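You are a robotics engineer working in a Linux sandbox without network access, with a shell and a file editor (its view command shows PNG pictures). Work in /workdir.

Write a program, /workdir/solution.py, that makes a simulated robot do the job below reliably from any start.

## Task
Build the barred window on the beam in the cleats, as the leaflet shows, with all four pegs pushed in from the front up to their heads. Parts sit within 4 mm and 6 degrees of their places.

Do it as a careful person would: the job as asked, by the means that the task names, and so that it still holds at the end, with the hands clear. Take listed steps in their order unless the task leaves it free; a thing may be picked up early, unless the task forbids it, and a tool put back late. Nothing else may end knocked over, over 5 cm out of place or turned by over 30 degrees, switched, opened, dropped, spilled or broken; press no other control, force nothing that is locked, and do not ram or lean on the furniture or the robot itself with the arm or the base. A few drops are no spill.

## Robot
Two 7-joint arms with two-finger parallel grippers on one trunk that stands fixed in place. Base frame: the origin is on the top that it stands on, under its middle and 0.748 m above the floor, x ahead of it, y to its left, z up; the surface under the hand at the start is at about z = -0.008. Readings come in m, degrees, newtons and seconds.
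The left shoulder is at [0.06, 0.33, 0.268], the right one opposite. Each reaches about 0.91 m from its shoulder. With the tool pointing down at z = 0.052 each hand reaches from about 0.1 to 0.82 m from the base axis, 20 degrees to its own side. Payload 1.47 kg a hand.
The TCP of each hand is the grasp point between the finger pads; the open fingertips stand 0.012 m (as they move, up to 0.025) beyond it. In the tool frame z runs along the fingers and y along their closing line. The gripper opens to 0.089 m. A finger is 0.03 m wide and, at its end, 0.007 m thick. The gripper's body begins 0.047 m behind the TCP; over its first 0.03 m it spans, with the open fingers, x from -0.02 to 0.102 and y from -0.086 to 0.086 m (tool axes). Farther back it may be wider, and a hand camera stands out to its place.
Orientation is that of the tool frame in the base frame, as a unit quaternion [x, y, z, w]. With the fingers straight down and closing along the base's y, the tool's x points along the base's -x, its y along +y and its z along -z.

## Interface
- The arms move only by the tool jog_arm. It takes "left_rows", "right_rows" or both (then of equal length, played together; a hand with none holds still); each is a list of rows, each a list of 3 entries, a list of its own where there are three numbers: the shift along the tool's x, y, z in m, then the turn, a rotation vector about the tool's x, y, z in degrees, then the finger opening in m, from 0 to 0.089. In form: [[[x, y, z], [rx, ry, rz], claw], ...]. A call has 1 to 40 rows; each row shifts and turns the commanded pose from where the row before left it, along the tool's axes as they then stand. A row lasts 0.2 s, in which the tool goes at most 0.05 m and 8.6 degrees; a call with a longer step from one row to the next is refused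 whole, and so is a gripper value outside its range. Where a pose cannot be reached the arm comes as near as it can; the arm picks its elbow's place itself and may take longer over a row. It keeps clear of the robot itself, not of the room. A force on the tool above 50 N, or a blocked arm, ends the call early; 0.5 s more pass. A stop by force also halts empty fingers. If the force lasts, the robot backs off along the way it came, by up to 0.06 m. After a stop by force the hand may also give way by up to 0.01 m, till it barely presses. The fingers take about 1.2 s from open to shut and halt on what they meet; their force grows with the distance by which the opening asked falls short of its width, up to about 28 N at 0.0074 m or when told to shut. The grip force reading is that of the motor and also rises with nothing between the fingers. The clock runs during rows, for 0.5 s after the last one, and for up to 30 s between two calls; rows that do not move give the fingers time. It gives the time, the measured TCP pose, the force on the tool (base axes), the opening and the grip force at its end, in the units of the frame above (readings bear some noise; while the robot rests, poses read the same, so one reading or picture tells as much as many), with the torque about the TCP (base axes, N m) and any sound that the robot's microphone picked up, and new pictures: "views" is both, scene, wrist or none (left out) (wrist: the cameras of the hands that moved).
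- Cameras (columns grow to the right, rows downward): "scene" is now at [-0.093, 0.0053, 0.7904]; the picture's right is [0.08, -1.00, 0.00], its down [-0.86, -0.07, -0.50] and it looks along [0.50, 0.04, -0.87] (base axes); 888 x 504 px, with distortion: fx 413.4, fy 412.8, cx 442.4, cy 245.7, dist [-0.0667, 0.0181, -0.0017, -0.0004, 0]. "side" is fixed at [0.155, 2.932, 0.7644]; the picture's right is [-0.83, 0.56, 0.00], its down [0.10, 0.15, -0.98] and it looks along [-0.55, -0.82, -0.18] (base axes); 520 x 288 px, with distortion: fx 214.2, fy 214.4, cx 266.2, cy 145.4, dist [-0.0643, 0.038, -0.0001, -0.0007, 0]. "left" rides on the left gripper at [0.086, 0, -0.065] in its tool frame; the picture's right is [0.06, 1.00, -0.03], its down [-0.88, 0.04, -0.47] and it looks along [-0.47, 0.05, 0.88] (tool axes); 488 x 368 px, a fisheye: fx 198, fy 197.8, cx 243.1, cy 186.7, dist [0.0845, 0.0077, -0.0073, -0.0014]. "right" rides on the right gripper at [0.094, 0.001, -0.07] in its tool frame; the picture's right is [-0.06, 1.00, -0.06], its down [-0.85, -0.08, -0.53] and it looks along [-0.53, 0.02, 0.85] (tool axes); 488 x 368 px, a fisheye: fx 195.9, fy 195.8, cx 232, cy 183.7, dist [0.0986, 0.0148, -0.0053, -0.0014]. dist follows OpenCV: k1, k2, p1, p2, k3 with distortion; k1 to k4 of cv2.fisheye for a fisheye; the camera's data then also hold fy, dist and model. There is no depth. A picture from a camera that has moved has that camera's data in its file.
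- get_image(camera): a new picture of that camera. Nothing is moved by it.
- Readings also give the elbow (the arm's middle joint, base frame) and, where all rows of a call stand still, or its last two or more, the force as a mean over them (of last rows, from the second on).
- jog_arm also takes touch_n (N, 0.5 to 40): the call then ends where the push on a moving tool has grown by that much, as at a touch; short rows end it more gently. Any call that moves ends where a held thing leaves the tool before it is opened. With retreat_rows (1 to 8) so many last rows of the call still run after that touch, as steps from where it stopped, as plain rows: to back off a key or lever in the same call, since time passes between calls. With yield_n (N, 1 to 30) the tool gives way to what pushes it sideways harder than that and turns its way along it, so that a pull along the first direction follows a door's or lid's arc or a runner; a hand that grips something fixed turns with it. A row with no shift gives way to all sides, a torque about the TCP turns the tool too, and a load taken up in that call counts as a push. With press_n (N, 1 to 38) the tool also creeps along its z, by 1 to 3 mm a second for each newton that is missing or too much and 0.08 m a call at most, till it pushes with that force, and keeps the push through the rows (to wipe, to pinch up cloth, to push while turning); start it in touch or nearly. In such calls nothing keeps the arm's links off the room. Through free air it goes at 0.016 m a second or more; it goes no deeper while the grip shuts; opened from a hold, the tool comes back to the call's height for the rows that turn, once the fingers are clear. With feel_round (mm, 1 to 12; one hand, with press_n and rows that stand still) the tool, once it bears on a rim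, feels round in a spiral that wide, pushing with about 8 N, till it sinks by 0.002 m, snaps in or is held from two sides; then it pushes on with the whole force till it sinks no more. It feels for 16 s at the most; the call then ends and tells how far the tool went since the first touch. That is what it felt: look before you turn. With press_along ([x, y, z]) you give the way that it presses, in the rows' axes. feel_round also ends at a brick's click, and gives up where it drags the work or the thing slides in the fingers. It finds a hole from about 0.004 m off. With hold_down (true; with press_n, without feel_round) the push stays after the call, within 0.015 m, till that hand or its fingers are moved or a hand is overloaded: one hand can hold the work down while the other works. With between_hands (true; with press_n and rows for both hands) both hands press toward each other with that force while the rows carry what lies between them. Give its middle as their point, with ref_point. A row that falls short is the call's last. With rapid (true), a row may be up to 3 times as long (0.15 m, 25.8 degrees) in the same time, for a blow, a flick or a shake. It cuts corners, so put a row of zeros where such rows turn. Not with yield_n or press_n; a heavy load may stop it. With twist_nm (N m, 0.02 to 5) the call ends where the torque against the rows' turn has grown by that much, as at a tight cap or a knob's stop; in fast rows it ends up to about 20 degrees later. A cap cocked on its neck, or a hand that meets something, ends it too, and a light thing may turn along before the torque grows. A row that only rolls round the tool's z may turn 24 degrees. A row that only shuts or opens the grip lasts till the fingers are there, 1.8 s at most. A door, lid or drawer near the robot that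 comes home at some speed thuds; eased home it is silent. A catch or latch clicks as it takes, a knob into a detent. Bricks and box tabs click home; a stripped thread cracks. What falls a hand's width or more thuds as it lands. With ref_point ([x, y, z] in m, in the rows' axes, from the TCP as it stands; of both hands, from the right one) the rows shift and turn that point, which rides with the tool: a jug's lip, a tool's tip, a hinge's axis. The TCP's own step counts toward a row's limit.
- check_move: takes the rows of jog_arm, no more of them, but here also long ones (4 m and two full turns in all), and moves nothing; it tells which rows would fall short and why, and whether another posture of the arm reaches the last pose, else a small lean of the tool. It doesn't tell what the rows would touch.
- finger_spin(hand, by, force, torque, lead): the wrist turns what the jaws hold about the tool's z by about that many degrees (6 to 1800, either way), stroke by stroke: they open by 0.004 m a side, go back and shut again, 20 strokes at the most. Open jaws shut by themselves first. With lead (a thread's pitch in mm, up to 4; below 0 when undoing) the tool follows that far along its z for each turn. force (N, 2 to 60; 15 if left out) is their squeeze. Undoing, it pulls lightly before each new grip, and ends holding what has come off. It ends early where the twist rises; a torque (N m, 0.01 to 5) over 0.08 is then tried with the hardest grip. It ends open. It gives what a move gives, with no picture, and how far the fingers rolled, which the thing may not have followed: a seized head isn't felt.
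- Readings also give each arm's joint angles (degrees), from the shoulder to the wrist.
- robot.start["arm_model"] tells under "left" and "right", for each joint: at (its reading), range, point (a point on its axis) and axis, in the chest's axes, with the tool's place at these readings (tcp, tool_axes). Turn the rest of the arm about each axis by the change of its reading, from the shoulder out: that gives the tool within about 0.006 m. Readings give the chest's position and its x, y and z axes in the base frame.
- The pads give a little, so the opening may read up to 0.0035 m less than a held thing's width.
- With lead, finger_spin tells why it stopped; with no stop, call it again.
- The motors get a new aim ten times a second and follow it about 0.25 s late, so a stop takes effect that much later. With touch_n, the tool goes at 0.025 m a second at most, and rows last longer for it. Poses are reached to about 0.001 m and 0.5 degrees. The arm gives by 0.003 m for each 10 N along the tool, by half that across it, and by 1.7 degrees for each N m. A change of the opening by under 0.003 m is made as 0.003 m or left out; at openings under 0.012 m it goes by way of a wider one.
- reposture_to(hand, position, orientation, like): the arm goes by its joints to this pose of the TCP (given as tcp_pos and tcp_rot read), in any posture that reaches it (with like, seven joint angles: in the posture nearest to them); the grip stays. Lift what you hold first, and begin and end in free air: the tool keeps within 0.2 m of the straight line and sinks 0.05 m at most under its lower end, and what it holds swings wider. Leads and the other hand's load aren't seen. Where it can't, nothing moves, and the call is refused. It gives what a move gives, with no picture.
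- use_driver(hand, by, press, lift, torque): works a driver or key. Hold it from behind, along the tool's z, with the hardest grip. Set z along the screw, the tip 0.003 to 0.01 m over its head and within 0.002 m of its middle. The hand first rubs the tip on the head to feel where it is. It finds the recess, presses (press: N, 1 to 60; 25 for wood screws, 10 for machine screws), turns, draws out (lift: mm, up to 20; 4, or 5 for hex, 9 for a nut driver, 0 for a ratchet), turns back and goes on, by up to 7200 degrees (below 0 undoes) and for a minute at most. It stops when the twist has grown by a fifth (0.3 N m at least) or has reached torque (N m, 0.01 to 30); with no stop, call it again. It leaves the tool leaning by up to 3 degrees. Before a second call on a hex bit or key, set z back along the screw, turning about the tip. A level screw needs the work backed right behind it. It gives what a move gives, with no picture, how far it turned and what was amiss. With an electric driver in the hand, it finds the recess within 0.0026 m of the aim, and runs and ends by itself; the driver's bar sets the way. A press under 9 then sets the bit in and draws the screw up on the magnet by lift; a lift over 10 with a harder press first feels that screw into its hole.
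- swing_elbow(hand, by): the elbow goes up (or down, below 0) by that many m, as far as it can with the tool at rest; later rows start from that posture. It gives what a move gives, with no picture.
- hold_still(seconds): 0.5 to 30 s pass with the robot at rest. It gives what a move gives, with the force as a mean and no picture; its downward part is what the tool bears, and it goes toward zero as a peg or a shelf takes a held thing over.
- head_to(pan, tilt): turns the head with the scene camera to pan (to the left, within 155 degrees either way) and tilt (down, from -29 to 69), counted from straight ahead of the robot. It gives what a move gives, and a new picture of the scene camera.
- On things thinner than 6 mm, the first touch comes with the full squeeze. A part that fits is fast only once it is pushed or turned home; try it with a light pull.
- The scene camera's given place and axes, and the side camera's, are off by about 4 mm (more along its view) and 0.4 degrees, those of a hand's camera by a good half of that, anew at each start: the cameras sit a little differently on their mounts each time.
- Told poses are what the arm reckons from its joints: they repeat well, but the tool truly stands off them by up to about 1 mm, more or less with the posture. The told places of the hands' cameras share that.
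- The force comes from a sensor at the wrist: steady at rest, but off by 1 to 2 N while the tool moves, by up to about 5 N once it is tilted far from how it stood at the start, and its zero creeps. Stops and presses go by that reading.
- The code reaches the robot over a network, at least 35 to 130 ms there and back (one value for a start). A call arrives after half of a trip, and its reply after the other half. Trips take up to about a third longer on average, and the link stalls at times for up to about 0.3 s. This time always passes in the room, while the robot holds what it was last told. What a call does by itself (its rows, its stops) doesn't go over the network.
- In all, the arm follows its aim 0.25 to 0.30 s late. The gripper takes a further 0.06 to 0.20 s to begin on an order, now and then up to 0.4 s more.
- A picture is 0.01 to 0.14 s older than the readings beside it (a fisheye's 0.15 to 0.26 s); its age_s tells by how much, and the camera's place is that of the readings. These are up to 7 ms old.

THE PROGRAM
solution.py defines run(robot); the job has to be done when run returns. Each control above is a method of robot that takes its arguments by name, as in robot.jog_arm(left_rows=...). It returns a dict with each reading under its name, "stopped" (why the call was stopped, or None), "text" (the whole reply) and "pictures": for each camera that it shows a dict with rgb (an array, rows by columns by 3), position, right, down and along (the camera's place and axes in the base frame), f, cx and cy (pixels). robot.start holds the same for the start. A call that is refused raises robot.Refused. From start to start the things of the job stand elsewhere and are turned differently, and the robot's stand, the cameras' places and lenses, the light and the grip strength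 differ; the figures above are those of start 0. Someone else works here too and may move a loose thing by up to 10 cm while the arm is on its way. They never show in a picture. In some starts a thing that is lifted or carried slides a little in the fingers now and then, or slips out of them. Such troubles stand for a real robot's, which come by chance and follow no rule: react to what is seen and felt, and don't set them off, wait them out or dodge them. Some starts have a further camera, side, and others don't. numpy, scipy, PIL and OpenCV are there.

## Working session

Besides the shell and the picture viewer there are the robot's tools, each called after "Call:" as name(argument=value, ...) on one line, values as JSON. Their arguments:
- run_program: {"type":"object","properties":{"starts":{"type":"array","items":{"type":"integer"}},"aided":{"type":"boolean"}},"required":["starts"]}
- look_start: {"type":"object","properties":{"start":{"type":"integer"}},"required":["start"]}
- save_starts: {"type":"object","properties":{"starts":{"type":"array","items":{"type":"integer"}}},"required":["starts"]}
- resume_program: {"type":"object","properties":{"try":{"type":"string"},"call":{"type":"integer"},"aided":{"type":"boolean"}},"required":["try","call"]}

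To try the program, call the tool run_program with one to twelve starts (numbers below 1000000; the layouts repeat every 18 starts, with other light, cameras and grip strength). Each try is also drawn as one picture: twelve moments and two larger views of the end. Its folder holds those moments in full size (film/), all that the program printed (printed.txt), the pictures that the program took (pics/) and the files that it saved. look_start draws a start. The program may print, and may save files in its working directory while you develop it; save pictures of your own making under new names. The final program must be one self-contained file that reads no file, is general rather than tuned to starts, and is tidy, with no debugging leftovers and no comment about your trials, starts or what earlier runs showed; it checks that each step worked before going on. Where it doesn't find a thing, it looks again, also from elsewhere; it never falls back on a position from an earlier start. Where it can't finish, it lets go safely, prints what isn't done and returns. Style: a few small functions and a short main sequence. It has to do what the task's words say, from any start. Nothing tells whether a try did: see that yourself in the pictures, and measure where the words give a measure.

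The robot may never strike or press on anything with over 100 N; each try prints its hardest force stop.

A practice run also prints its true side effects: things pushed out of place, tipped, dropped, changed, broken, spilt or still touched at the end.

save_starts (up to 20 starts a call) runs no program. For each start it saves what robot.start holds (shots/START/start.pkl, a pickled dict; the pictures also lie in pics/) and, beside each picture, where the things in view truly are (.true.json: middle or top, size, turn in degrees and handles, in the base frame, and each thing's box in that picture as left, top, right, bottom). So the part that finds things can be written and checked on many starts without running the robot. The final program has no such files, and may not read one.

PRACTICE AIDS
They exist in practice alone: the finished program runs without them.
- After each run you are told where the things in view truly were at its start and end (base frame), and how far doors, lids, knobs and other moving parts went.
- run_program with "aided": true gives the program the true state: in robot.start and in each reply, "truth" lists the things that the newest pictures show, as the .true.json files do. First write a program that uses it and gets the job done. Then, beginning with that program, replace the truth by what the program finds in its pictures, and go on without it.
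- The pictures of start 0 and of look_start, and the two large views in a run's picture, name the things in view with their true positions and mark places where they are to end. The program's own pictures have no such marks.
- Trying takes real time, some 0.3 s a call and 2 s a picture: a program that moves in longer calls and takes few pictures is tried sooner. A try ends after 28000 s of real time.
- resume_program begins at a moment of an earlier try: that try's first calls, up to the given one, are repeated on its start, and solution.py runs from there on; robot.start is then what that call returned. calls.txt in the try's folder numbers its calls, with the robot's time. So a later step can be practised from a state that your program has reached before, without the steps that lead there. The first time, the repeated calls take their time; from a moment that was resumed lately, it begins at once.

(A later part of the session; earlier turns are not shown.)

```bash
cd /workdir && cat src/e_arm.py src/f_site.py
```

```text
# ---------------------------------------------------------------- the robot

WIDE = 0.089
DOWN = turn(Y, 180)
MAST = np.array([box((-0.05, 0.05), (-0.05, 0.05), (-0.02, 0.078)), box((-0.03, 0.075), (-0.027, 0.027), (0.078, 0.1)),
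                 turn(Y, -8) @ box((-0.04, 0.03), (-0.027, 0.027), (0.1, 0.85))]
                + [box((-0.03, 0.14), (k * 0.262, k * 0.398), (-0.02, 0)) for k in SIDES])
COLUMN = np.array([turn(Z, yaw) @ box((-r, r), (-0.55 * r, 0.55 * r), z) for yaw in (0, 60, 120)
                   for r, z in ((0.062, (-0.27, -0.25)), (0.046, (-0.27, -0.05)))])
HAND_BALLS = np.array([(0, 0, -back, 0.04) for back in (0.24, 0.19, 0.14, 0.1)]
                      + [(0, k * 0.047, -0.06, 0.015) for k in SIDES] + [(0, 0, -back, 0.025) for back in (0.035, 0)]
                      + [(0.097, 0, -0.08, 0.022)])


def fingertip(opening):
    """How far the fingertips stand beyond the TCP."""
    return np.sqrt(0.055 ** 2 - (opening / 2 - 0.009) ** 2) - 0.03


class Arm:
    """An arm with its gripper and camera: aim is the commanded pose of the tool, pose the measured one."""

    def __init__(self, robot, name):
        start = robot.start
        self.robot, self.name = robot, name
        self.chain = Chain(start["arm_model"][name], pose(start["chest position"], np.transpose(start["chest axes"])))
        self.column = pose(self.chain.shoulder) @ COLUMN
        self.stem = np.array([(*self.chain.shoulder[:2], z, 0.055) for z in np.arange(0.02, 0.27, 0.04)])
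        self.read(start)
        self.aim, self.claw = self.pose, float(min(self.opening, WIDE))
        self.mount, self.camera_error = inverse(self.pose) @ camera_pose(start["pictures"][name]), np.zeros(6)
        self.load, self.hold, self.refused = None, None, NO_POSTURES

    def read(self, reply):
        keys = "tcp_pos", "tcp_rot", "wrist_force", "wrist_torque", "opening", "joint angles"
        position, rotation, force, self.torque, self.opening, joints = (
            np.array(reply[f"{self.name}_{key}"]) for key in keys)
        self.pose = pose(position, Rotation.from_quat(rotation).as_matrix())
        self.force, self.q = np.array(reply.get(f"{self.name}_mean force", force)), np.radians(joints)

    def picture(self):
        picture = self.robot.get_image(camera=self.name)["pictures"][self.name]
        self.pose = camera_pose(picture) @ inverse(self.mount)
        return picture

    def hand(self, opening):
        """Boxes round the hand, in the tool's frame."""
        side, tip = opening / 2, fingertip(opening)
        boxes = [box((-0.022, 0.034), (-0.052, 0.052), (-0.08, -0.047)),
                 box((-0.039, 0.039), (-0.052, 0.052), (-0.29, -0.08)),
                 box((-0.062, 0.07), (-0.018, 0.018), (-0.125, -0.078)),
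                 self.mount @ box((-0.015, 0.015), (-0.015, 0.015), (-0.03, 0.002))]
        for k in SIDES:
            boxes += [box((-x, x), (k * side, k * (side + y)), z) for x, y, z in (
                (0.016, 0.007, (tip - 0.042, tip)), (0.012, 0.013, (tip - 0.042, tip - 0.01)),
                (0.016, 0.026, (tip - 0.058, tip - 0.038)), (0.008, 0.056 - 0.14 * opening, (-0.085, tip - 0.052)))]
        return np.array(boxes)

    def riding(self):
        """Boxes round the hand and its load, in the tool's frame."""
        return np.vstack([self.hand(self.opening), self.hold @ self.load.solids if self.load else NO_BOXES])

    def balls(self, q):
        """The arm with its hand and load in these postures, much as the robot reckons when it keeps clear of itself."""
        (T, links), riding = self.chain.links(q), HAND_BALLS
        if self.load:
            riding = np.vstack([riding, np.insert(carry(self.hold, self.load.spine(7)), 3, 0.01, -1)])
        return np.hstack([links, np.insert(carry(T, riding[:, :3]), 3, riding[:, 3], -1)])

    def boxes(self):
        """Boxes round the whole arm as it stands."""
        links = self.chain.links(self.q[None])[1][0]
        return np.vstack([self.column, cubes(links), self.pose @ self.hand(self.opening)])

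    def rows(self, goals):
        steps = inverse(np.vstack([self.aim[None], goals[:-1]])) @ goals
        return [[step[:3, 3].tolist(), np.degrees(rotvec(step)).tolist(), self.claw] for step in steps]

    def move(self, *way, step=0.045, rest=0, **touch):
        """Takes the tool along a way, then rests for so many rows. Tells whether nothing stopped it."""
        goals = densify([self.aim, *way, *way[-1:] * rest], step)
        for chunk in np.array_split(goals, (len(goals) + 39) // 40):
            reply = self.robot.jog_arm(**{f"{self.name}_rows": self.rows(chunk)}, **touch)
            self.read(reply)
            distance, degrees = (0, 0) if touch and not reply["stopped"] else apart(self.pose, chunk[-1])
            kept_turn = degrees < 1.5 and (not reply["stopped"] or apart(self.aim, chunk[-1])[1] < 0.01)
            self.aim = pose((self.pose if reply["stopped"] or distance > 0.003 else chunk[-1])[:3, 3],
                            (chunk[-1] if kept_turn else self.pose)[:3, :3])
            if reply["stopped"] or distance > 0.02 or degrees > 5:
                return False
        return True

    def glide(self, *way, **options):
        """A move through free air, with one correction if it ends a little off."""
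        if not (self.move(*way, **options) and (np.allclose(self.aim, way[-1]) or self.move(way[-1], **options))):
            raise Trouble("the arm was stopped on its way")

    def feel(self, by, force, step=0.003):
        """Shifts the tool slowly, in one call, till it meets that force. Tells whether it got to the end."""
        return self.move(pose(by) @ self.aim, step=max(step, np.linalg.norm(by) / 39), touch_n=force)

    def hop(self, spot, way):
        """Lifts the tool off what it has met along a way, and sets it on lightly at a spot beside that."""
        there = pose(spot, self.aim[:3, :3])
        off = pose(((spot - self.aim[:3, 3]) @ way - 0.0025) * way) @ self.aim
        return self.move(off, off, pose(-0.0025 * way) @ there, pose(0.0015 * way) @ there, step=0.005, touch_n=40)

    def push(self, by, force, torque=np.inf):
        """Shifts the tool as far as that force, or that torque about the closing line, takes it, then eases off.

        From the first touch it goes step by step and gives way to what pushes it sideways. Where it sticks, it
        hops round in a growing circle till it sinks or is held from the side, and at last wriggles.
        """
        way, end, free_force, free_torque = unit(by), self.pose[:3, 3] + by, self.force, self.torque
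        circle = carry(turn(way, 137.5 * np.arange(26)), unit(np.cross(way, X + Z))[None])[:, 0]
        self.feel(by, 3, 0.002)
        spot, stuck, going = self.pose[:3, 3], 0, True
        while going and (to_go := (end - self.pose[:3, 3]) @ way) > 0.001 and stuck < (24 if to_go > 0.003 else 4):
            felt, twisting = self.force - free_force, abs((self.torque - free_torque) @ self.pose[:3, 1])
            sideways, sunk = felt - felt @ way * way, (self.pose[:3, 3] - spot) @ way > 0.001
            held = stuck > 4 and np.linalg.norm(sideways) > 4
            spot, stuck = (self.pose[:3, 3], 1) if sunk else (spot, max(stuck + 1, 20 * held))
            groping = 4 < stuck < 20
            spare = min((3.5 if groping else force) + felt @ way, 25 * (torque - twisting))
            if groping and spare < 2:
                going = self.hop(spot + 0.0006 * (stuck - 4) ** 0.75 * circle[stuck], way)
            else:
                aside = 0.001 * sideways / max(np.linalg.norm(sideways), 2.5) + 0.002 * circle[stuck] * (stuck > 20)
                going = self.feel(np.clip(0.0004 * spare, -0.003, min(to_go + 0.001, 0.003)) * way + aside, 40, 0.005)
        self.feel((self.pose - self.aim)[:3, 3], 40, 0.005)

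    def grip(self, opening):
        self.claw = float(opening)
        self.move(self.aim)

    def objection(self, way):
        """What the robot itself finds amiss with a way; empty if nothing."""
        try:
            reply = self.robot.check_move(**{f"{self.name}_rows": self.rows(np.array(way))})
        except self.robot.Refused:
            return "refused"
        return reply["text"] if f"{self.name} hand would fall short" in reply else ""

    def reposture(self, q):
        """Goes by the joints to a posture; tells whether the robot agreed to."""
        goal = self.chain.forward(q[None])[0][0]
        try:
            self.read(self.robot.reposture_to(
                hand=self.name, position=goal[:3, 3].tolist(), like=np.degrees(q).tolist(),
                orientation=Rotation.from_matrix(goal[:3, :3]).as_quat().tolist()))
        except self.robot.Refused:
            return False
        self.aim = goal if apart(goal, self.pose)[0] < 0.005 else self.pose
        if self.aim is not goal:
            raise Trouble("the arm was stopped on its way")
        return True


# ---------------------------------------------------------------- getting about

UNSURVEYED = box((-0.2, 1), (-1, 1), (-0.1, 0.22))[None]
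FOLDED = np.radians(166)  # an elbow bent farther than this leaves the hand little freedom


class Site:
    """What is known of the bench: the bottom beam, the loose parts and those built in."""

    def __init__(self, robot):
        self.arms = [Arm(robot, "left"), Arm(robot, "right")]
        self.beam, self.loose, self.built, self.lost, self.doubted = None, [], [], [], []
        self.leaflet, self.keep_out = leaflet(0, 0.33), UNSURVEYED

    @property
    def frame(self):
        """Maps the kit's nominal measures in the window's frame to the base frame."""
        return self.beam.pose @ np.diag([self.beam.scale] * 3 + [1])

    def at(self, x, y, z):
        return self.beam.pose @ shift(*np.multiply((x, y, z), self.beam.scale))

    def point(self, x, y, z=0.0):
        return self.at(x, y, z)[:3, 3]

    def parts(self, *without):
        """The parts that are not in a hand."""
        without = [None, *without] + [arm.load for arm in self.arms]
        return [part for part in [self.beam] + self.loose + self.built if part not in without]

    def solids(self, *without):
        """Boxes round what things can rest on."""
        return np.vstack([self.frame @ FURNITURE] + [part.boxes() for part in self.parts(*without)])

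    def obstacles(self, *without):
        """Boxes round all that the arms keep clear of."""
        known = [self.solids(*without), self.frame @ self.leaflet, self.beam.pose @ WALLS] if self.beam else []
        return np.vstack([MAST, self.keep_out, *known])

    def lose(self, part, doubted=False):
        """Notes that a part has to be looked for. A doubted one may never have been where it was believed to be."""
        self.loose.remove(part)
        self.lost.append(part)
        self.doubted += [part] * doubted

    def other(self, arm):
        return self.arms[arm is self.arms[0]]

    def nearer(self, point):
        return self.arms[int(point[1] < 0)]

    def view(self, arm):
        return View(arm.picture(), arm, np.vstack([MAST] + [each.boxes() for each in self.arms]))


class Space:
    """What an arm has to keep clear of: things in the room, the robot's trunk, and the other arm in some postures."""

    def __init__(self, site, arm, things, postures=NO_POSTURES):
        other = site.other(arm)
        self.arm, self.things, self.balls, links = arm, things, other.stem, NO_BOXES
        if len(postures):
            self.things = np.vstack([things, *(other.chain.forward(postures)[0][:, None] @ other.riding())])
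            self.balls = np.vstack([other.stem, *other.balls(postures)])
            links = np.vstack(cubes(other.balls(postures)[:, ELBOW_TO_WRIST]))
        self.boxes = np.vstack([self.things, arm.column, other.column, links])

    def hand_gaps(self, poses, riding):
        return clearance(poses.reshape(-1, 1, 4, 4) @ riding, self.boxes).reshape(poses.shape[:-2])

    def arm_gaps(self, q):
        """The room that there is to spare round the arm in each posture."""
        balls = self.arm.balls(q)
        own = np.min([ball_gaps(balls, self.balls), ball_gaps(balls[:, FOREARM_ON], self.arm.stem),
                      ball_gaps(balls[:, FOREARM_ON], balls[:, SHOULDER])], 0)
        balls[:, ELBOW, 3] += 0.035  # the arm picks its elbow's place itself
        return np.minimum(own - 0.02, clearance(cubes(balls[:, ELBOW_TO_WRIST]), self.things, 0.045) - 0.015)

    def trail_cost(self, trail):
        """How crowded a run of postures is; infinite if there is none, or if it takes the arm too near something."""
        if trail is None or (room := self.arm_gaps(trail)).min() < min(-0.01, room[0] - 0.003):
            return np.inf
        return crowding(room[1:]).max()

    def rate(self, goals, hand, margin, *approaches):
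        """Two postures for each goal and their costs, infinite where the arm can't reach or isn't clear by the margin.

        The same has to hold at the poses from which the goals are approached.
        """
        chain, postures, costs = self.arm.chain, np.zeros((len(goals), 2, 7)), np.full((len(goals), 2), np.inf)
        gaps = self.hand_gaps(np.array([goals, *approaches]), hand).min(0)
        if gaps.max(initial=-1) > margin:
            postures[gaps > margin], costs[gaps > margin] = chain.postures(goals[gaps > margin])
        i, j = np.nonzero(np.isfinite(costs))
        if len(i):
            room = self.arm_gaps(postures[i, j])
            for poses in approaches:
                q, miss = chain.solve(postures[i, j], poses[i], 4)
                room = np.where(miss < 0.002, np.minimum(room, self.arm_gaps(q)), -1)
            refusals = (np.abs(postures[i, j, None] - self.arm.refused).max(-1) < 0.2).sum(1)
            cramped = postures[i, j, 2] ** 2 + (np.maximum(0, postures[i, j, 3] - FOLDED) / 0.12) ** 2
            extra = 1.5 * crowding(room) + crowding(gaps[i]) + 2 * refusals + cramped
            costs[i, j] += np.where(room > margin - 0.008, extra, np.inf)
        return postures, costs


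def crowding(gaps, ample=0.03):
    """A cost that grows as gaps shrink."""
    return (1 - gaps / ample) ** 2


def raised(arm, ends, postures, height, wander):
    """Poses and postures over the two ends of a way, drawn toward the shoulder where the arm would be stretched.

    With wander they lie a little aside, and toward the back of the hand.
    """
    rise, back = np.maximum(0, height - ends[:, 2:3, 3]), bool(wander) * RANDOM.uniform(0, 0.5, (2, 1))
    ends = pose(rise * (Z - back * ends[:, :3, 2] * (1, 1, 0)) + RANDOM.normal(0, wander / 2, (2, 3))) @ ends
    for _ in range(4):
        q, miss = arm.chain.solve(postures, ends, 10)
        stretched = (q[:, 3:4] < 0.8) & (rise > 0)
        if not stretched.any():
            break
        ends = pose(0.05 * stretched * unit((arm.chain.shoulder - ends[:, :3, 3]) * (1, 1, 0))) @ ends
    return ends, q, miss.max() < 0.002 and not stretched.any()


def swing_between(space, riding, q, wander):
    """Postures that lead from one to another; with wander, in the freest of many bows."""
    chain, share = space.arm.chain, np.linspace(0, 1, int(np.abs(q[1] - q[0]).max() / 0.4 + 80 * wander) + 2)[:, None]
    bows = RANDOM.normal(0, 8 * wander, (40 if wander else 1, 1, 7)) * (1, 1, 0, 1, 0.5, 1, 1)
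    swings = np.clip(q[0] + share * (q[1] - q[0]) + np.sin(np.pi * share) * bows, chain.low + 0.06, chain.high - 0.06)
    postures = swings.reshape(-1, 7)
    gaps = np.minimum(space.hand_gaps(chain.forward(postures)[0], riding), space.arm_gaps(postures))
    return swings[(crowding(gaps).reshape(len(bows), -1).sum(1) + np.abs(bows).sum((1, 2))).argmin()]


def routes(space, goal, posture, wander):
    """Ways that rise, cross over and come down to the goal with the arm and its load clear, best first.

    They cross in a swing or in a straight line. High above everything they may cross by the joints, to the
    posture given with them.
    """
    arm, riding, found = space.arm, space.arm.riding(), []
    if arm.load and arm.load.kind != "peg":  # a load may sag in the fingers
        riding = np.vstack([riding, pose(-0.02 * goal[2, :3]) @ arm.hold @ arm.load.solids])
    for height in (0, 0.1, 0.18, 0.26, 0.33, 0.38, 0.44, 0.5):
        ends, q, reached = raised(arm, np.array([arm.aim, goal]), np.array([arm.q, posture]), height, wander)
        if not reached:
            continue
        swing = swing_between(space, riding, q, wander)
        crossings = [(swing, None)]
        if len(swing) > 2 and apart(*ends)[1] < 60:
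            crossings.append((q, None))
        if carry(ends[:, None] @ riding, CORNERS)[..., 2].min() > 0.285 and not (wander and arm.load):
            crossings.append((np.linspace(*q, len(swing)), q[1]))
        for crossing, by_joints in crossings:
            way = [arm.aim, ends[0], *arm.chain.forward(crossing)[0][1:-1], ends[1], goal]
            gaps = space.hand_gaps(densify(way, 0.012, 5), riding)
            if gaps.min() < min(0.008, gaps[0], gaps[-1]) - 0.001:
                continue
            trail = arm.chain.follow(arm.q, way) if by_joints is None else np.vstack([arm.q, crossing, posture])
            cost = (1 + 30 * crowding(gaps)).sum() + 100 * space.trail_cost(trail) + 10 * (by_joints is not None)
            if cost < np.inf:
                found.append((cost + 150 * np.abs(trail[-1] - posture).max() ** 2, way, by_joints))
    return sorted(found, key=lambda route: route[0])[:1 if wander else 3]


def go_along(space, way):
    """Follows a way in legs, each only if it is clear from the posture that the arm has taken by then."""
    arm, goals = space.arm, densify(way)
    legs = np.array_split(goals, len(goals) // 9 + 1)
    for leg in legs:
        if leg is not legs[0] and np.isinf(space.trail_cost(arm.chain.follow(arm.q, [arm.aim, *leg]))):
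            log("TROUBLE", "ASTRAY")
            raise NoWay("the arm has swung out of its way")
        arm.glide(*leg, rest=2 * (leg is legs[-1]))


def travel(site, arm, goal, posture, keep_clear=NO_BOXES):
    """Takes the tool through free air to a goal, with the arm in about that posture."""
    if np.allclose(goal, arm.aim):
        return
    space = Space(site, arm, np.vstack([site.obstacles(), keep_clear]), site.other(arm).q[None])
    objection = ""
    for wander in np.linspace(0, 0.1, 16 if arm.load else 7):
        for _, way, by_joints in routes(space, goal, posture, wander):
            if by_joints is not None:
                if arm.objection(way[:2]):
                    continue
                arm.glide(way[1])
                way = way[-2:] if arm.reposture(by_joints) else way[1:]
            if not (objection := arm.objection(way)):
                return go_along(space, way)
            if by_joints is not None:
                break
        if "with the tool turned" in objection:  # no posture reaches the goal as it is
            break
    log("NOWAY", arm.name, np.degrees(posture).round(), space.arm_gaps(np.array([arm.q, posture])).round(3))
    arm.refused = np.vstack([arm.refused, posture])
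    raise NoWay("there is no free way")


def best_few(costs, postures):
    """The indices of a few cheap goals and their postures, each unlike those before it."""
    found = []
    while len(found) < 4 and np.isfinite(costs).any():
        found.append(np.unravel_index(costs.argmin(), costs.shape))
        costs = costs + 3 * np.exp(-((postures - postures[found[-1]])[..., :4] ** 2).sum(-1) / 0.5)
        costs[found[-1]] = np.inf
    return found


def go_to_best(site, arm, goals, penalties, coming, margin=0.015):
    """Takes a hand to a cheap one of many goals, well clear of the other arm now and in its coming postures."""
    space = Space(site, arm, site.obstacles(), np.vstack([site.other(arm).q, coming]))
    order = np.argsort(penalties - 0.7 * RANDOM.gumbel(size=len(goals)))[:2500]
    order = order[space.hand_gaps(goals[order], arm.riding()) > 0.015]
    for tried in np.array_split(order, len(order) // 800 + 1):
        postures, costs = space.rate(goals[tried], arm.riding(), margin)
        fine = np.isfinite(costs)
        if fine.any():
            elbow_room = ball_gaps(arm.balls(postures[fine])[:, ELBOW], space.balls)
            costs[fine] += 3 * crowding(np.minimum(elbow_room, 0.2), 0.2)
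        for i, j in best_few(costs + penalties[tried, None] + 0.12 * np.abs(postures - arm.q).max(-1), postures):
            with suppress(NoWay):
                log("goto", arm.name, "%.1f %.1f" % (costs[i, j], penalties[tried[i]]), len(order), fine.sum())
                return travel(site, arm, goals[tried[i]], postures[i, j])
    raise NoWay("there is no place for the hand")


def aim_camera(site, arm, points, distance, sights, coming=NO_POSTURES):
    """Takes a hand camera to where it sees some points from about that far, along one of the lines of sight."""
    yaw, tilt, aside, factor = RANDOM.uniform((0, -90, -0.8, 0), (360, 45, 0.8, 1), (12000, 4)).T
    turned, gaze = turn(Z, yaw) @ turn(Y, 180 - tilt), turn(Y, -20)[:3, 2]
    rays = distance * (1 + 1.4 * factor[:, None] ** 2) * carry(turned, unit(gaze + aside[:, None, None] * Y))[:, 0]
    goals = np.vstack([arm.aim[None], pose(points[0] - rays) @ turned @ pose(-arm.mount[:3, 3])])
    rays = points[0] - (goals @ arm.mount)[:, :3, 3]
    screens = np.vstack([MAST, arm.column, site.other(arm).boxes()] + [part.cores() for part in site.parts()])
    penalties = (1.5 * np.abs(np.linalg.norm(rays, axis=1) / distance - 1)
                 + 4 * (1 - unit(rays) @ unit(sights).T).min(1)
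                 + ((unit(rays)[:, None] @ goals[:, :3, :3])[:, 0] - gaze) ** 2 @ (6, 2.5, 4))
    penalties[0] -= 0.3
    near = np.linalg.norm(goals[:, :3, 3] - 0.25 * goals[:, :3, 2] - arm.chain.shoulder, axis=1) < 0.71
    for point, local in zip(points, np.swapaxes(carry(inverse(goals[near]), points), 0, 1)):
        behind_hand = hidden(arm.mount[:3, 3], local, arm.riding())
        penalties[near] += 2.5 * (behind_hand | hidden(point, points[0] - rays[near], screens))
    go_to_best(site, arm, goals[near & (penalties < 9)], penalties[near & (penalties < 9)], coming)


def look_at(site, arm, target, distance, *sights):
    """A list with a view of a point along a line of sight in the window's axes; empty if the arm can't get there."""
    with suppress(NoWay):
        points = target + np.outer((0, 0.012, -0.012), Y)
        aim_camera(site, arm, points, distance, sights @ (site.beam.pose if site.beam else UPRIGHT)[:3, :3].T)
        return [site.view(arm)]
    return []


def stand_aside(site, arm, coming=NO_POSTURES):
    side = np.sign(arm.chain.shoulder[1])
    bearing, reach, yaw = grid(range(-40, 161, 20), (0.3, 0.42, 0.54), range(0, 360, 60)).T
    spots = pose(arm.chain.shoulder) @ turn(Z, side * bearing) @ pose(np.outer(reach, X) + 0.1 * Z)
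    goals = spots @ turn(Z, yaw) @ DOWN
    away = np.linalg.norm((goals[:, :3, 3] - site.beam.centre)[:, :2], axis=1)
    go_to_best(site, arm, goals, 6 * np.maximum(0, 0.5 - away) + (bearing > 120), coming, -0.02)


def make_room(site, arm, coming=NO_POSTURES):
    """Takes the other arm aside, clear of this one's coming postures. If this one hems it in, it goes first."""
    try:
        stand_aside(site, site.other(arm), coming)
    except NoWay:
        stand_aside(site, arm)
        stand_aside(site, site.other(arm), coming)
```

```bash
cd /workdir && cat src/h_plan.py src/i_work.py
```

```text
# ---------------------------------------------------------------- choosing a grip

TILTS = range(-90, 91, 15)
GRIPS = {  # heights on the part; turns of the hand round it; its tilts; how far beyond the TCP that height is held
    "post": [((0.055, 0.03, 0), turn(Z, [0, 90]), TILTS, (0.008, 0.016, 0.023)),
             ((0,), turn(Z, [0, 90]), (-90, 90), (0.03, 0.0335, 0.035))],                       # lying against a rack
    "bar": [((0.066, 0.04, 0), [UPRIGHT], TILTS, (0.005, 0.013, 0.021, 0.023)),
            ((0.02, 0.08, 0.092), [UPRIGHT], (-90, -60, 60, 90), (0.021, 0.023))],              # hemmed in
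    "collar": [((0.014, 0.004), [UPRIGHT], TILTS, (0.018, 0.021, 0.023))],
    "strap": [((0,), [UPRIGHT], (0,), (0.016, 0.02, 0.0225, 0.024))],
    "top beam": [((0,), [UPRIGHT], (0, -15, 15), (0.012, 0.024)), ((0,), turn(X, [90]), (0,), (0.034,)),
                 ((0,), shift(y=-0.01) @ turn(X, [90]), (-40, 40), (0.034,))],
    "peg": [((0,), shift(y=-0.005) @ turn(Z, [90, -90]), (-20, -12, 0, 12, 20), (0.0235, 0.026)),  # across the head
            ((0.0074,), turn(Z, [0, 180]), (-52, 52), (0.0261,)),                               # by a corner of it
            ((0,), turn(Z, [0, 180]), (-25, 25), (0.0304,))]}
SPINS = {"post": turn(Z, [0, 180]), "bar": turn(Z, np.arange(0, 360, 15)), "collar": turn(Z, np.arange(0, 360, 15)),
         "strap": turn(Z, [0, 180]), "top beam": turn(Z, [0, 180]), "peg": turn(Y, [0, 90, 180, 270])}
FORCES = {"post": 15, "bar": 7, "collar": 7, "strap": 9, "top beam": 15, "peg": 15}  # with which parts are fitted in
TORQUES = {"strap": 0.18, "top beam": 0.25}  # beyond these, long parts tilt in the fingers and jam
LET_GO, SLACK = 0.008, 0.004
WORK_SPACE = box((-0.4, 0.4), (-0.4, 0.25), (0, 0.1))[None]

Grip = namedtuple("Grip", "penalty tool width opening askew")
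Plan = namedtuple("Plan", "cost arm part place grip take give q_take q_give")


class Place(NamedTuple):
    """Where a part is to go, and how it gets there."""
    seat: np.ndarray            # its pose when it is home
    out: np.ndarray = Z         # the direction from which it comes
    entry: float = 0            # how far out it first meets its mates
    leeway: float = 0           # how far out it may be let go
    mates: list = ()            # the built-in parts that it goes on or in
    hover: float = 0.032        # how far short of them it stops to be looked at
    mouth: np.ndarray = 0 * Z   # the point where it meets them
    veer: tuple = (0, 0)        # degrees by which the hand is turned aside, or up, until then


def grips(part):
    """The ways to hold a part, with the tool's pose in the part's frame, best first.

    A peg may be taken a little askew across its head: it rolls flat against the pads.
    """
    found = []
    for rank, family in enumerate(GRIPS[part.kind]):
        rolls = (0, -12, 12) if part.kind == "peg" and not rank else (0,)
        for (i, height), (_, turned), (_, tilt), (j, depth), (k, gap), (_, roll) in product(
                *map(enumerate, [*family, (0.013, 0.007), rolls])):
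            tool = shift(z=height * part.scale) @ turned @ turn(Y, 180 + tilt) @ shift(z=-depth)
            width = np.ptp(carry(part.solids[0], CORNERS) @ tool[:3, 1])
            penalty = rank + 0.25 * (i + j) + 0.6 * k + abs(tilt) / 150 + abs(roll) / 20
            found.append(Grip(penalty, tool, width, width + gap, turn(Y, roll)))
    return sorted(found, key=lambda grip: grip.penalty)


def stand_off(part):
    """How far the hand stays back from a part before and after it holds it."""
    return {"post": 0.09, "bar": 0.09, "peg": 0.033}.get(part.kind, 0.06)


def swept(boxes, by):
    return np.vstack([pose(share * by) @ boxes for share in (0, 0.33, 0.67, 1)])


def out_and_aside(at, place):
    """How far a pose lies out of a seat, and how far to the side of the way in."""
    offset = (at - place.seat)[:3, 3]
    return offset @ place.out, np.linalg.norm(np.cross(offset, place.out))


def outside(place, gives, by):
    """The tool's poses with its load that far short of its mates.

    A hand with a peg veers round toward the window, which keeps it clear of its arm's foot or of the mast.
    """
    tools, pivot = pose((place.entry + by) * place.out) @ place.seat @ gives, pose(place.mouth + by * place.out)
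    aside = turn(Z, place.veer[0] * np.cross(tools[..., :3, 2], place.out) @ Z)
    up = turn(across := np.cross(place.out, Z), place.veer[1] * tools[..., :3, 1] @ across)
    return pivot @ aside @ up @ inverse(pivot) @ tools


def rate_gives(space, place, gives, opening):
    """For each pose of the tool on a part: how far out from its place it has to let go, postures and costs.

    Once the part is in the hand, less room will do.
    """
    outs, slack = np.arange(0, max(place.entry, 0.03) + 0.002, 0.003), SLACK * bool(space.arm.load)
    way, hand = pose(outs[:, None] * place.out)[:, None] @ place.seat @ gives, space.arm.hand(opening + LET_GO)
    way[-1] = outside(place, gives, place.hover)
    blocked = space.hand_gaps(way, hand) + slack / 4 < (0.002 if place.entry else 0)
    last = np.minimum(np.maximum.accumulate(blocked[::-1]).sum(0), len(outs) - 1)
    goals, costs = way[last, np.arange(len(gives))], np.full((len(gives), 2), np.inf)
    postures, near = np.zeros((len(gives), 2, 7)), outs[last] <= place.leeway + slack
    postures[near], costs[near] = space.rate(goals[near], hand, -slack / 4, way[-1, near])
    crossing = np.maximum(0, goals[:, 1, 2] * np.sign(space.arm.chain.shoulder[1]))  # shuts the other hand's camera out
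    costs += (outs[last] / (place.leeway + SLACK) + 0.3 * (lean(-goals[:, :3, 2]) / 90) ** 2 + crossing)[:, None]
    for aside in (-0.01, 0.01) if place.entry else ():
        eyes, point = (way[-1] @ space.arm.mount)[:, :3, 3], place.mouth + 0.012 * place.out + aside * place.seat[:3, 1]
        costs += 0.2 * hidden(point, eyes, space.things)[:, None]
    return outs[last], postures, costs


def plan_move(site, part, start, place, doubt, hopeless):
    """The cheapest arm and grip that take a part from a pose to a place, or None. With doubt, the choice varies.

    Grips that fail at either end are noted in the set hopeless, and are not tried there again.
    """
    spins, spaces, plan = SPINS[part.kind], [Space(site, arm, site.obstacles(part)) for arm in site.arms], None
    turns = spins if part.kind in ("peg", "top beam") else np.vstack([spins, turn(X, 180) @ spins])
    for (number, grip), space in product(enumerate(grips(part)), spaces):
        if plan and 1.5 * grip.penalty + 1.2 > plan.cost:
            break
        hand, ends = space.arm.hand(grip.opening), [(number, space.arm, end.tobytes()) for end in (start, place.seat)]
        if hopeless.intersection(ends) or clearance((grip.tool @ hand[:4])[None], part.solids)[0] < 0.003:
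            continue
        takes, gives = turns @ grip.askew @ grip.tool, spins @ grip.tool
        q_take, take_costs = space.rate(start @ takes, hand, 0.0005, shift(z=stand_off(part)) @ start @ takes)
        slopes = np.abs(start @ takes)[:, 2, 1:2]  # of the closing line: both fingers have to pass down beside the part
        take_costs += np.where(slopes < 0.5, 10 * np.maximum(0, slopes - 0.22), np.inf)
        _, q_give, give_costs = rate_gives(space, place, gives, grip.width)
        hopeless.update(end for end, costs in zip(ends, (take_costs, give_costs)) if np.isinf(costs).all())
        costs = (take_costs.reshape(-1, 1) + give_costs.ravel() + grip.penalty + RANDOM.uniform(0, doubt)
                 + RANDOM.uniform(0, doubt, (take_costs.size, 1))
                 + 0.08 * np.abs(q_take.reshape(-1, 1, 7) - q_give.reshape(-1, 7)).max(-1))
        i, j = np.unravel_index(costs.argmin(), costs.shape)
        if costs[i, j] < (plan.cost if plan else np.inf):
            plan = Plan(costs[i, j], space.arm, part, place, grip, takes[i // 2], gives[j // 2],
                        q_take.reshape(-1, 7)[i], q_give.reshape(-1, 7)[j])
    return plan


def cheapest(plans, good):
    """The first plan that costs less than good, else the cheapest of the first few, else None."""
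    found = []
    for plan in filter(None, plans):
        found.append(plan)
        if plan.cost < good or len(found) == 6:
            break
    return min(found, key=lambda plan: plan.cost, default=None)


def free_spots(site, part, rest):
    """Poses in which a part rests on flat ground with room round it, those easiest to get at first."""
    spots = carry(site.frame @ box((-0.68, 0.68), (-0.25, 0.36), (0, 0)), RANDOM.uniform(-1, 1, (1500, 3)))
    poses = pose(spots * (1, 1, 0)) @ turn(Z, RANDOM.uniform(0, 360, len(spots))) @ rest
    corners = carry(poses, part.corners)
    heights = ground(corners + 0.015 * unit(corners - poses[:, None, :3, 3]), site.frame @ FLOORS)
    poses[:, 2, 3] = heights[:, 0] - corners[..., 2].min(1)
    things = np.vstack([site.obstacles(part), site.frame @ WORK_SPACE if part.kind == "top beam" else NO_BOXES]
                       + [arm.column for arm in site.arms])
    tops, boxes = carry(things, CORNERS)[..., 2].max(1) - site.beam.centre[2], poses[:, None] @ part.solids
    reach = np.min([np.linalg.norm((spots - arm.chain.shoulder)[:, :2], axis=1) for arm in site.arms], 0)
    costs = (0.5 * np.linalg.norm(spots - site.beam.centre, axis=1) + np.abs(reach - 0.38)
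             - 2 * clearance(boxes, things[tops > 0.07], 0.12) + RANDOM.uniform(0, 0.4, len(poses)))
    free = ((np.ptp(heights, axis=1) == 0) & (clearance(boxes, things[tops > 0.002], 0.04) > 0.035)
            & (np.abs(carry(inverse(site.beam.pose), corners)[..., :2]) < (0.7, 0.38)).all((1, 2)))
    return poses[free][np.argsort(costs[free])[:40]]


def plan_stopover(site, part, place, doubt, hopeless):
    """A plan to set a part down at a spot from where it can be taken to its place, or None."""
    def both_legs(spot):
        plan = plan_move(site, part, part.pose, Place(spot), doubt, hopeless)
        onward = plan and plan_move(site, part, spot, place, doubt, hopeless)
        return onward and plan._replace(cost=plan.cost + onward.cost)

    spots = free_spots(site, part, LYING if part.kind in ("post", "bar") else UPRIGHT)
    return cheapest(map(both_legs, spots), 4.5 + 2 * doubt)


# ---------------------------------------------------------------- handling a part

def delivery(arm, start, end, place):
    """Some postures that an arm passes on its way to a place, where it has the posture end."""
    return np.vstack([np.linspace(start, arm.chain.shifted(end, (place.entry + place.hover) * place.out), 4), end])


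def take(site, plan):
    """Looks at a part once more, grips it and lifts it."""
    arm, part, up = plan.arm, plan.part, stand_off(plan.part) * Z
    onward = delivery(arm, arm.chain.shifted(plan.q_take, up), plan.q_give, plan.place)
    make_room(site, arm, np.vstack([plan.q_take, onward]))
    arm.grip(plan.grip.opening)
    travel(site, arm, pose(up) @ part.pose @ plan.take, plan.q_take)
    views = [site.view(arm)]
    log("pic"); was = part.pose
    score = confirm(part, views, site.parts(part), level(part, (3, 3, 0.5), (0.2, 0.2, 3)), reaches=FAR)
    log("take", part.kind, round(score, 2), ((part.pose - was)[:3, 3] * 1000).round(1), round(apart(was, part.pose)[1], 1)); dump(views, [part], "t")
    if score < (0.2 if part.kind in ("peg", "bar") else 0.3):
        site.lose(part, doubted=True)
        raise Trouble(f"a {part.kind} is no longer where it was")
    arm.glide(pose(up) @ part.pose @ plan.take)
    if not arm.feel(-up, 6, 0.004):
        arm.move(shift(z=0.001) @ arm.aim)
    if apart(arm.pose, part.pose @ plan.take)[0] < 0.005:
        arm.grip(0)
    if not -0.004 < arm.opening - plan.grip.width < 0.003:
        arm.grip(plan.grip.opening)
        arm.feel(up, 10, 0.005)
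        site.lose(part, doubted=True)
        raise Trouble(f"the fingers missed a {part.kind}")
    offset = (inverse(arm.pose) @ part.pose @ plan.take)[:3, 3]
    arm.load, arm.hold = part, pose(offset * (1, 0, 1)) @ inverse(plan.give)
    arm.glide(pose(up) @ arm.aim, step=0.012)


def let_go(arm, away):
    """Opens the fingers a little, draws them back and takes the hand away from its load. Gives that part."""
    part, arm.load = arm.load, None
    part.pose = arm.pose @ arm.hold
    arm.grip(min(arm.opening + LET_GO, WIDE))
    back = arm.aim @ shift(z=-0.013)
    arm.move(back, back, pose(away) @ back, step=0.012, rest=1)
    return part


def bring(site, arm, place, doubt=0.0):
    """Carries the load, as it is now held, to a little way outside a place. Gives the posture for letting go."""
    gives, other = SPINS[arm.load.kind] @ inverse(arm.hold), site.other(arm)
    _, postures, costs = rate_gives(Space(site, arm, site.obstacles()), place, gives, arm.opening)
    costs += 0.08 * np.abs(postures - arm.q).max(-1) + RANDOM.uniform(0, doubt, costs.shape)
    for i, j in best_few(costs, postures):
        with suppress(NoWay):
            arm.hold, coming = inverse(gives[i]), delivery(arm, arm.q, postures[i, j], place)
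            if ball_gaps(arm.balls(coming), other.balls(other.q[None])).min() < 0.12:
                with suppress(NoWay):
                    stand_aside(site, other, coming)
            travel(site, arm, outside(place, gives[i], place.hover), postures[i, j])
            return postures[i, j]
    raise NoWay(f"the {arm.load.kind} can't be brought to its place as it is held")


def set_down(site, arm, place):
    bring(site, arm, place)
    arm.feel(-(place.hover + 0.01) * Z, 4, 0.002)
    return let_go(arm, stand_off(arm.load) * Z)


def put_aside(site, arm):
    """Sets the load down wherever there is room for it, as flat as the hand allows."""
    tools = turn(Y, np.arange(90, 271, 2))
    rests, hands = tools @ arm.hold, tools[:, None] @ arm.hand(arm.opening + LET_GO)
    feet = np.minimum(carry(rests, arm.load.corners)[..., 2].min(1), carry(hands, CORNERS)[..., 2].min((1, 2)) - 0.002)
    heights = carry(rests, arm.load.corners)[..., 2].mean(1) - feet + 0.005 * tools[:, 2, 2]
    for rest in rests[np.argsort(heights)[[0, 3, 8, 15, 25]], :3, :3]:
        for spot in free_spots(site, arm.load, pose(rotation=rest))[:15]:
            with suppress(NoWay):
                return site.lose(set_down(site, arm, Place(spot, leeway=0.02)))
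    raise NoWay(f"there is no room to set a {arm.load.kind} down")


# ---------------------------------------------------------------- fitting a part in

def unslid(arm, holds):
    """The holds; those of a bar without any slide along it, which pictures hardly show."""
    slides = ((inverse(holds) - inverse(arm.hold)) @ shift(z=0.01))[..., 2:3, 3]
    return holds @ pose(slides * Z * (arm.load.kind == "bar"))


def possible(site, arm, holds):
    """Those of the holds in which the load is between the pads and reaches into no other part."""
    pads = shift(z=fingertip(arm.opening)) @ box((-0.014, 0.014), (-0.001, 0.001), (-0.04, 0))[None]
    loads = holds[:, None] @ arm.load.solids
    return holds[(clearance(loads, pads, 0.001) < 0) & (clearance(arm.pose @ loads, site.solids(), 0.0) > -0.004)]


def slid_holds(site, arm, hold, views):
    """The likeliest ways in which the load may have slid or turned between the fingers."""
    holds = hold[None]
    for children, scatter in ((6000, 1), (80, 0.25), (80, 0.1)):
        steps = RANDOM.normal(0, scatter, (len(holds), children, 6)) * spread((10, 0, 13), (0, 14, 0))
        brood = (twist(steps * RANDOM.choice([0.1, 1], steps.shape)) @ holds[:, None]).reshape(-1, 4, 4)
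        brood = np.vstack([hold[None], possible(site, arm, unslid(arm, brood))])
        holds = brood[np.argsort(-sum(view.scores(arm.load.edges[::2], arm.pose @ brood, 0) for view in views))]
        holds = holds[np.sort(np.unique(np.floor(holds[:, (0, 2), 3] / 0.008), axis=0, return_index=True)[1])[:25]]
    return [hold, *holds[:4]]


def play(site, part):
    """A built-in part's freedom to sway about the bottom beam."""
    foot = pose(part.centre * (1, 1, 0) + site.point(0, 0, 0.03) * Z, site.beam.pose[:3, :3])
    return foot, {"beam": spread(0, 0), "top beam": spread(1, 0.3)}.get(part.kind, spread((0.3, 0.3, 0.5), 0.5))


def fit_beside(site, part, freedom, mates, views, evidence):
    """Fits a part together with the bottom beam and its mates. Gives its support and the mates as seen."""
    seen = [mate.moved(mate.pose) for mate in (site.beam, *mates)]
    free = [(part, *freedom)] + [(mate, *play(site, mate)) for mate in seen]
    return fit(free, views, site.parts(part, site.beam, *mates), FAR, sway=2.5, evidence=evidence)[0], seen[1:]


def sight_in(site, arm, place):
    """Sees with both hands' cameras how the load is held. Gives the seat, shifted to where its mates' tops are."""
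    def trial(guess):
        load, freedom = arm.load.moved(arm.pose @ guess), (arm.pose, spread((3, 1, 3), (0.7, 4, 0.7)))
        support, mates = fit_beside(site, load, freedom, place.mates, views, evidence)
        slid = np.abs(carry(load.pose - expected.pose, load.corners)).max()
        return support - min(0.1, 8 * slid), inverse(arm.pose) @ load.pose, mates

    views, hold, expected = [site.view(arm), site.view(site.other(arm))], arm.hold, arm.load.moved(arm.pose @ arm.hold)
    evidence = in_sight(expected, views)
    for _ in range(2):
        support, hold, mates = best(map(trial, slid_holds(site, arm, hold, views)))
    mouth = shift(*place.seat[:2, 3], site.point(0, 0, 0.21)[2])
    drifts = [(mate.pose @ inverse(was.pose) @ mouth - mouth)[:3, 3] for mate, was in zip(mates, place.mates)]
    note(site, views, [arm.load.moved(arm.pose @ hold), site.beam, *mates], arm, arm.load.moved(arm.pose @ hold), support, [], np.array(drifts or [0 * Z]))
    if support < 0.28:
        raise Trouble(f"the {arm.load.kind} can't be made out in the hand")
    arm.hold = unslid(arm, hold)
    return pose(np.mean(drifts or [0 * Z], 0)) @ place.seat


def feel_length(arm, place):
    """Finds how far a bar has slid along itself, by touching the beam beside its hole with it."""
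    on_beam = place.seat @ shift(y=np.copysign(0.016, -place.seat[:3, 1] @ arm.pose[:3, 2]), z=place.entry)
    arm.glide(shift(z=place.hover) @ on_beam @ inverse(arm.hold), rest=1)
    if not arm.feel(-(place.hover + 0.03) * Z, 4, 0.002):
        log("length", round(1000 * (inverse(arm.pose @ arm.hold) @ on_beam)[2, 3], 1))
        arm.hold = arm.hold @ shift(z=(inverse(arm.pose @ arm.hold) @ on_beam)[2, 3])
    arm.glide(shift(z=0.008) @ arm.aim)


def watch(site, arm, place, posture):
    """Takes the other hand's camera to where it sees the load meet its place, across the first camera's view."""
    length = np.ptp(arm.load.corners @ place.seat[:3, :3].T @ place.out)
    points = place.mouth + np.outer((0.01, 0, place.hover, place.hover + 0.3 * length), place.out)
    across = unit(np.cross(place.out, place.mouth - (arm.aim @ arm.mount)[:3, 3]))
    aim_camera(site, site.other(arm), points, 0.11 + 0.7 * arm.load.corners.max(), np.outer(SIDES, across) - 0.3 * Z,
               posture[None])


def line_up(site, arm, place, aside):
    """Brings the load in line with its place, or a little aside, just outside it.

    Gives the tool's pose for letting go, or None if the load has slid too far for the hand to stay where it is.
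    """
    tool = place.seat @ inverse(arm.hold)
    for look in range(3):
        seat = pose(aside) @ sight_in(site, arm, place)
        if arm.load.kind == "peg":  # it may stay a little rolled
            arm.hold = arm.hold @ turn(Y, np.clip(np.degrees(rotvec(inverse(arm.pose @ arm.hold) @ seat)[1]), -4, 4))
        before, tool = tool, seat @ inverse(arm.hold)
        if np.any(np.greater(apart(before, tool), (0.015, 5))):
            return None
        if arm.load.kind == "bar" and not look:
            feel_length(arm, place)
        give, space = inverse(arm.hold), Space(site, arm, site.obstacles())
        releases, _, costs = rate_gives(space, place._replace(seat=seat), give[None], arm.opening)
        if np.isinf(costs).all():
            return None
        goal = outside(place._replace(seat=seat), give, 0.008)
        distance, degrees = apart(arm.pose @ arm.hold, goal @ arm.hold)
        arm.glide(goal, rest=2)
        if distance < 0.004 and degrees < 2:
            break
    return pose(releases[0] * place.out) @ seat @ give


def slide_in(arm, place, goal, force):
    """Pushes the load in toward the tool's goal. Tells whether it is far enough in to be let go."""
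    if apart(arm.aim, goal)[1] > 1:  # a hand that has veered comes round as the peg's tip enters
        to_go = ((arm.aim - goal) @ arm.hold)[:3, 3] @ place.out
        arm.move(pose((to_go - 0.011) * place.out) @ goal, step=0.002, touch_n=6)
    arm.push(((goal - arm.pose)[:3, 3] @ place.out - 0.001) * place.out, force, TORQUES.get(arm.load.kind, np.inf))
    out = out_and_aside(arm.pose @ arm.hold, place)[0]
    log("out", round(out * 1000, 1), "of", round(place.entry * 1000), "goal", round((goal @ arm.hold - place.seat)[:3, 3] @ place.out * 1000), force)
    return out < place.leeway + SLACK


def put_in(site, arm, place):
    """Carries the load to its place and fits it in under the eye of the other hand."""
    for attempt in range(5):
        posture = bring(site, arm, place, 0.2 * attempt)
        try:
            watch(site, arm, place, posture)
        except NoWay:
            log("NO WATCHER")
            if attempt < 2:
                arm.refused = np.vstack([arm.refused, posture])
                continue
        goal = line_up(site, arm, place, np.cross(place.out, RANDOM.normal(0, 0.0004 * attempt, 3)))
        if goal is not None:
            before = arm.aim
            if slide_in(arm, place, goal, FORCES[arm.load.kind] + attempt):
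                return site.lose(let_go(arm, stand_off(arm.load) * place.out))
            given_way = np.cross(place.out, np.cross((arm.aim - goal)[:3, 3], place.out))
            arm.glide(pose(given_way) @ before, step=0.005)  # straight back, so that no mate is pulled along
    raise Trouble(f"a {arm.load.kind} would not go in")


def point_at(site, part, point, run_up, stroke):
    """Takes shut fingertips to where a run-up leads to a point, with room for a stroke after. Gives that arm."""
    spin, tilt, roll = grid(range(0, 360, 5), (10, 25, 35, 45, 60, 70, 76, 81, 85), range(0, 360, 90)).T
    outward = pose(rotation=Rotation.align_vectors(unit(run_up), Z)[0].as_matrix())
    turned = outward @ turn(Z, spin) @ turn(Y, 180 - tilt) @ turn(Z, roll)
    tips = carry(turned, CORNERS * (0.014, 0.006, 0) + (fingertip(0) - 0.003) * Z)
    leading = tips @ unit(run_up) < (tips @ unit(run_up)).min(1, keepdims=True) + 1e-4
    tools, choices = pose(point - tips.mean(1, where=leading[..., None])) @ turned, []
    for arm in site.arms:
        space = Space(site, arm, site.obstacles(part))
        postures, costs = space.rate(tools, arm.hand(0), 0.001, pose(run_up) @ tools, pose(stroke) @ tools)
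        costs += (tilt[:, None] / 80) ** 2 + RANDOM.uniform(0, 0.2, costs.shape)
        choices += [(costs[i, j], arm, pose(run_up) @ tools[i], postures[i, j]) for i, j in best_few(costs, postures)]
    for cost, arm, goal, posture in sorted(choices, key=lambda choice: choice[0]):
        with suppress(NoWay):
            log("PUSH", arm.name, round(cost, 1), (inverse(site.beam.pose) @ goal)[:3, (0, 2)].T.round(2))
            make_room(site, arm, posture[None])
            arm.grip(0)
            travel(site, arm, goal, posture, part.boxes())
            return arm
    raise NoWay(f"the {part.kind} can't be reached")


def press_home(site, part, place, force):
    """Pushes a part the rest of its way with the tips of shut fingers, with about that force at most."""
    face = place.seat[:3, 3] + (part.corners @ place.seat[:3, :3].T @ place.out).max() * place.out
    run_up = ((part.centre - place.seat[:3, 3]) @ place.out + 0.012) * place.out
    arm = point_at(site, part, face, run_up, 0 * Z)
    before = arm.aim
    arm.push(-run_up - 0.016 * place.out, force)
    arm.glide(before, step=0.01)


def drag_out(site, part):
    """Drags a part away from tall things beside it, under the tips of shut fingers."""
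    things, strokes = site.obstacles(part), RANDOM.uniform(0.025, 0.05) * turn(Z, np.arange(0, 360, 15))[:, :3, 0]
    heights = carry(things, CORNERS)[..., 2].max(1) - carry(part.pose, part.corners)[:, 2].min()
    moved = np.array([swept(part.cores(), stroke)[len(part.solids):] for stroke in strokes])
    room = clearance(moved, things[heights > 0.03], 0.15) + 5 * clearance(moved, things[heights > 0.003], 0.002)
    stroke = strokes[(room + RANDOM.uniform(0, 0.004, len(room))).argmax()]
    top = RANDOM.choice(carry(part.pose, part.spine(5)[1:4])) + np.ptp(part.corners, axis=0).min() / 2 * Z
    arm = point_at(site, part, top, 0.035 * Z, stroke)
    arm.feel(-0.039 * Z, 3, 0.002)
    arm.feel(stroke, 12)
    arm.glide(shift(z=0.035) @ arm.aim, step=0.012)
```

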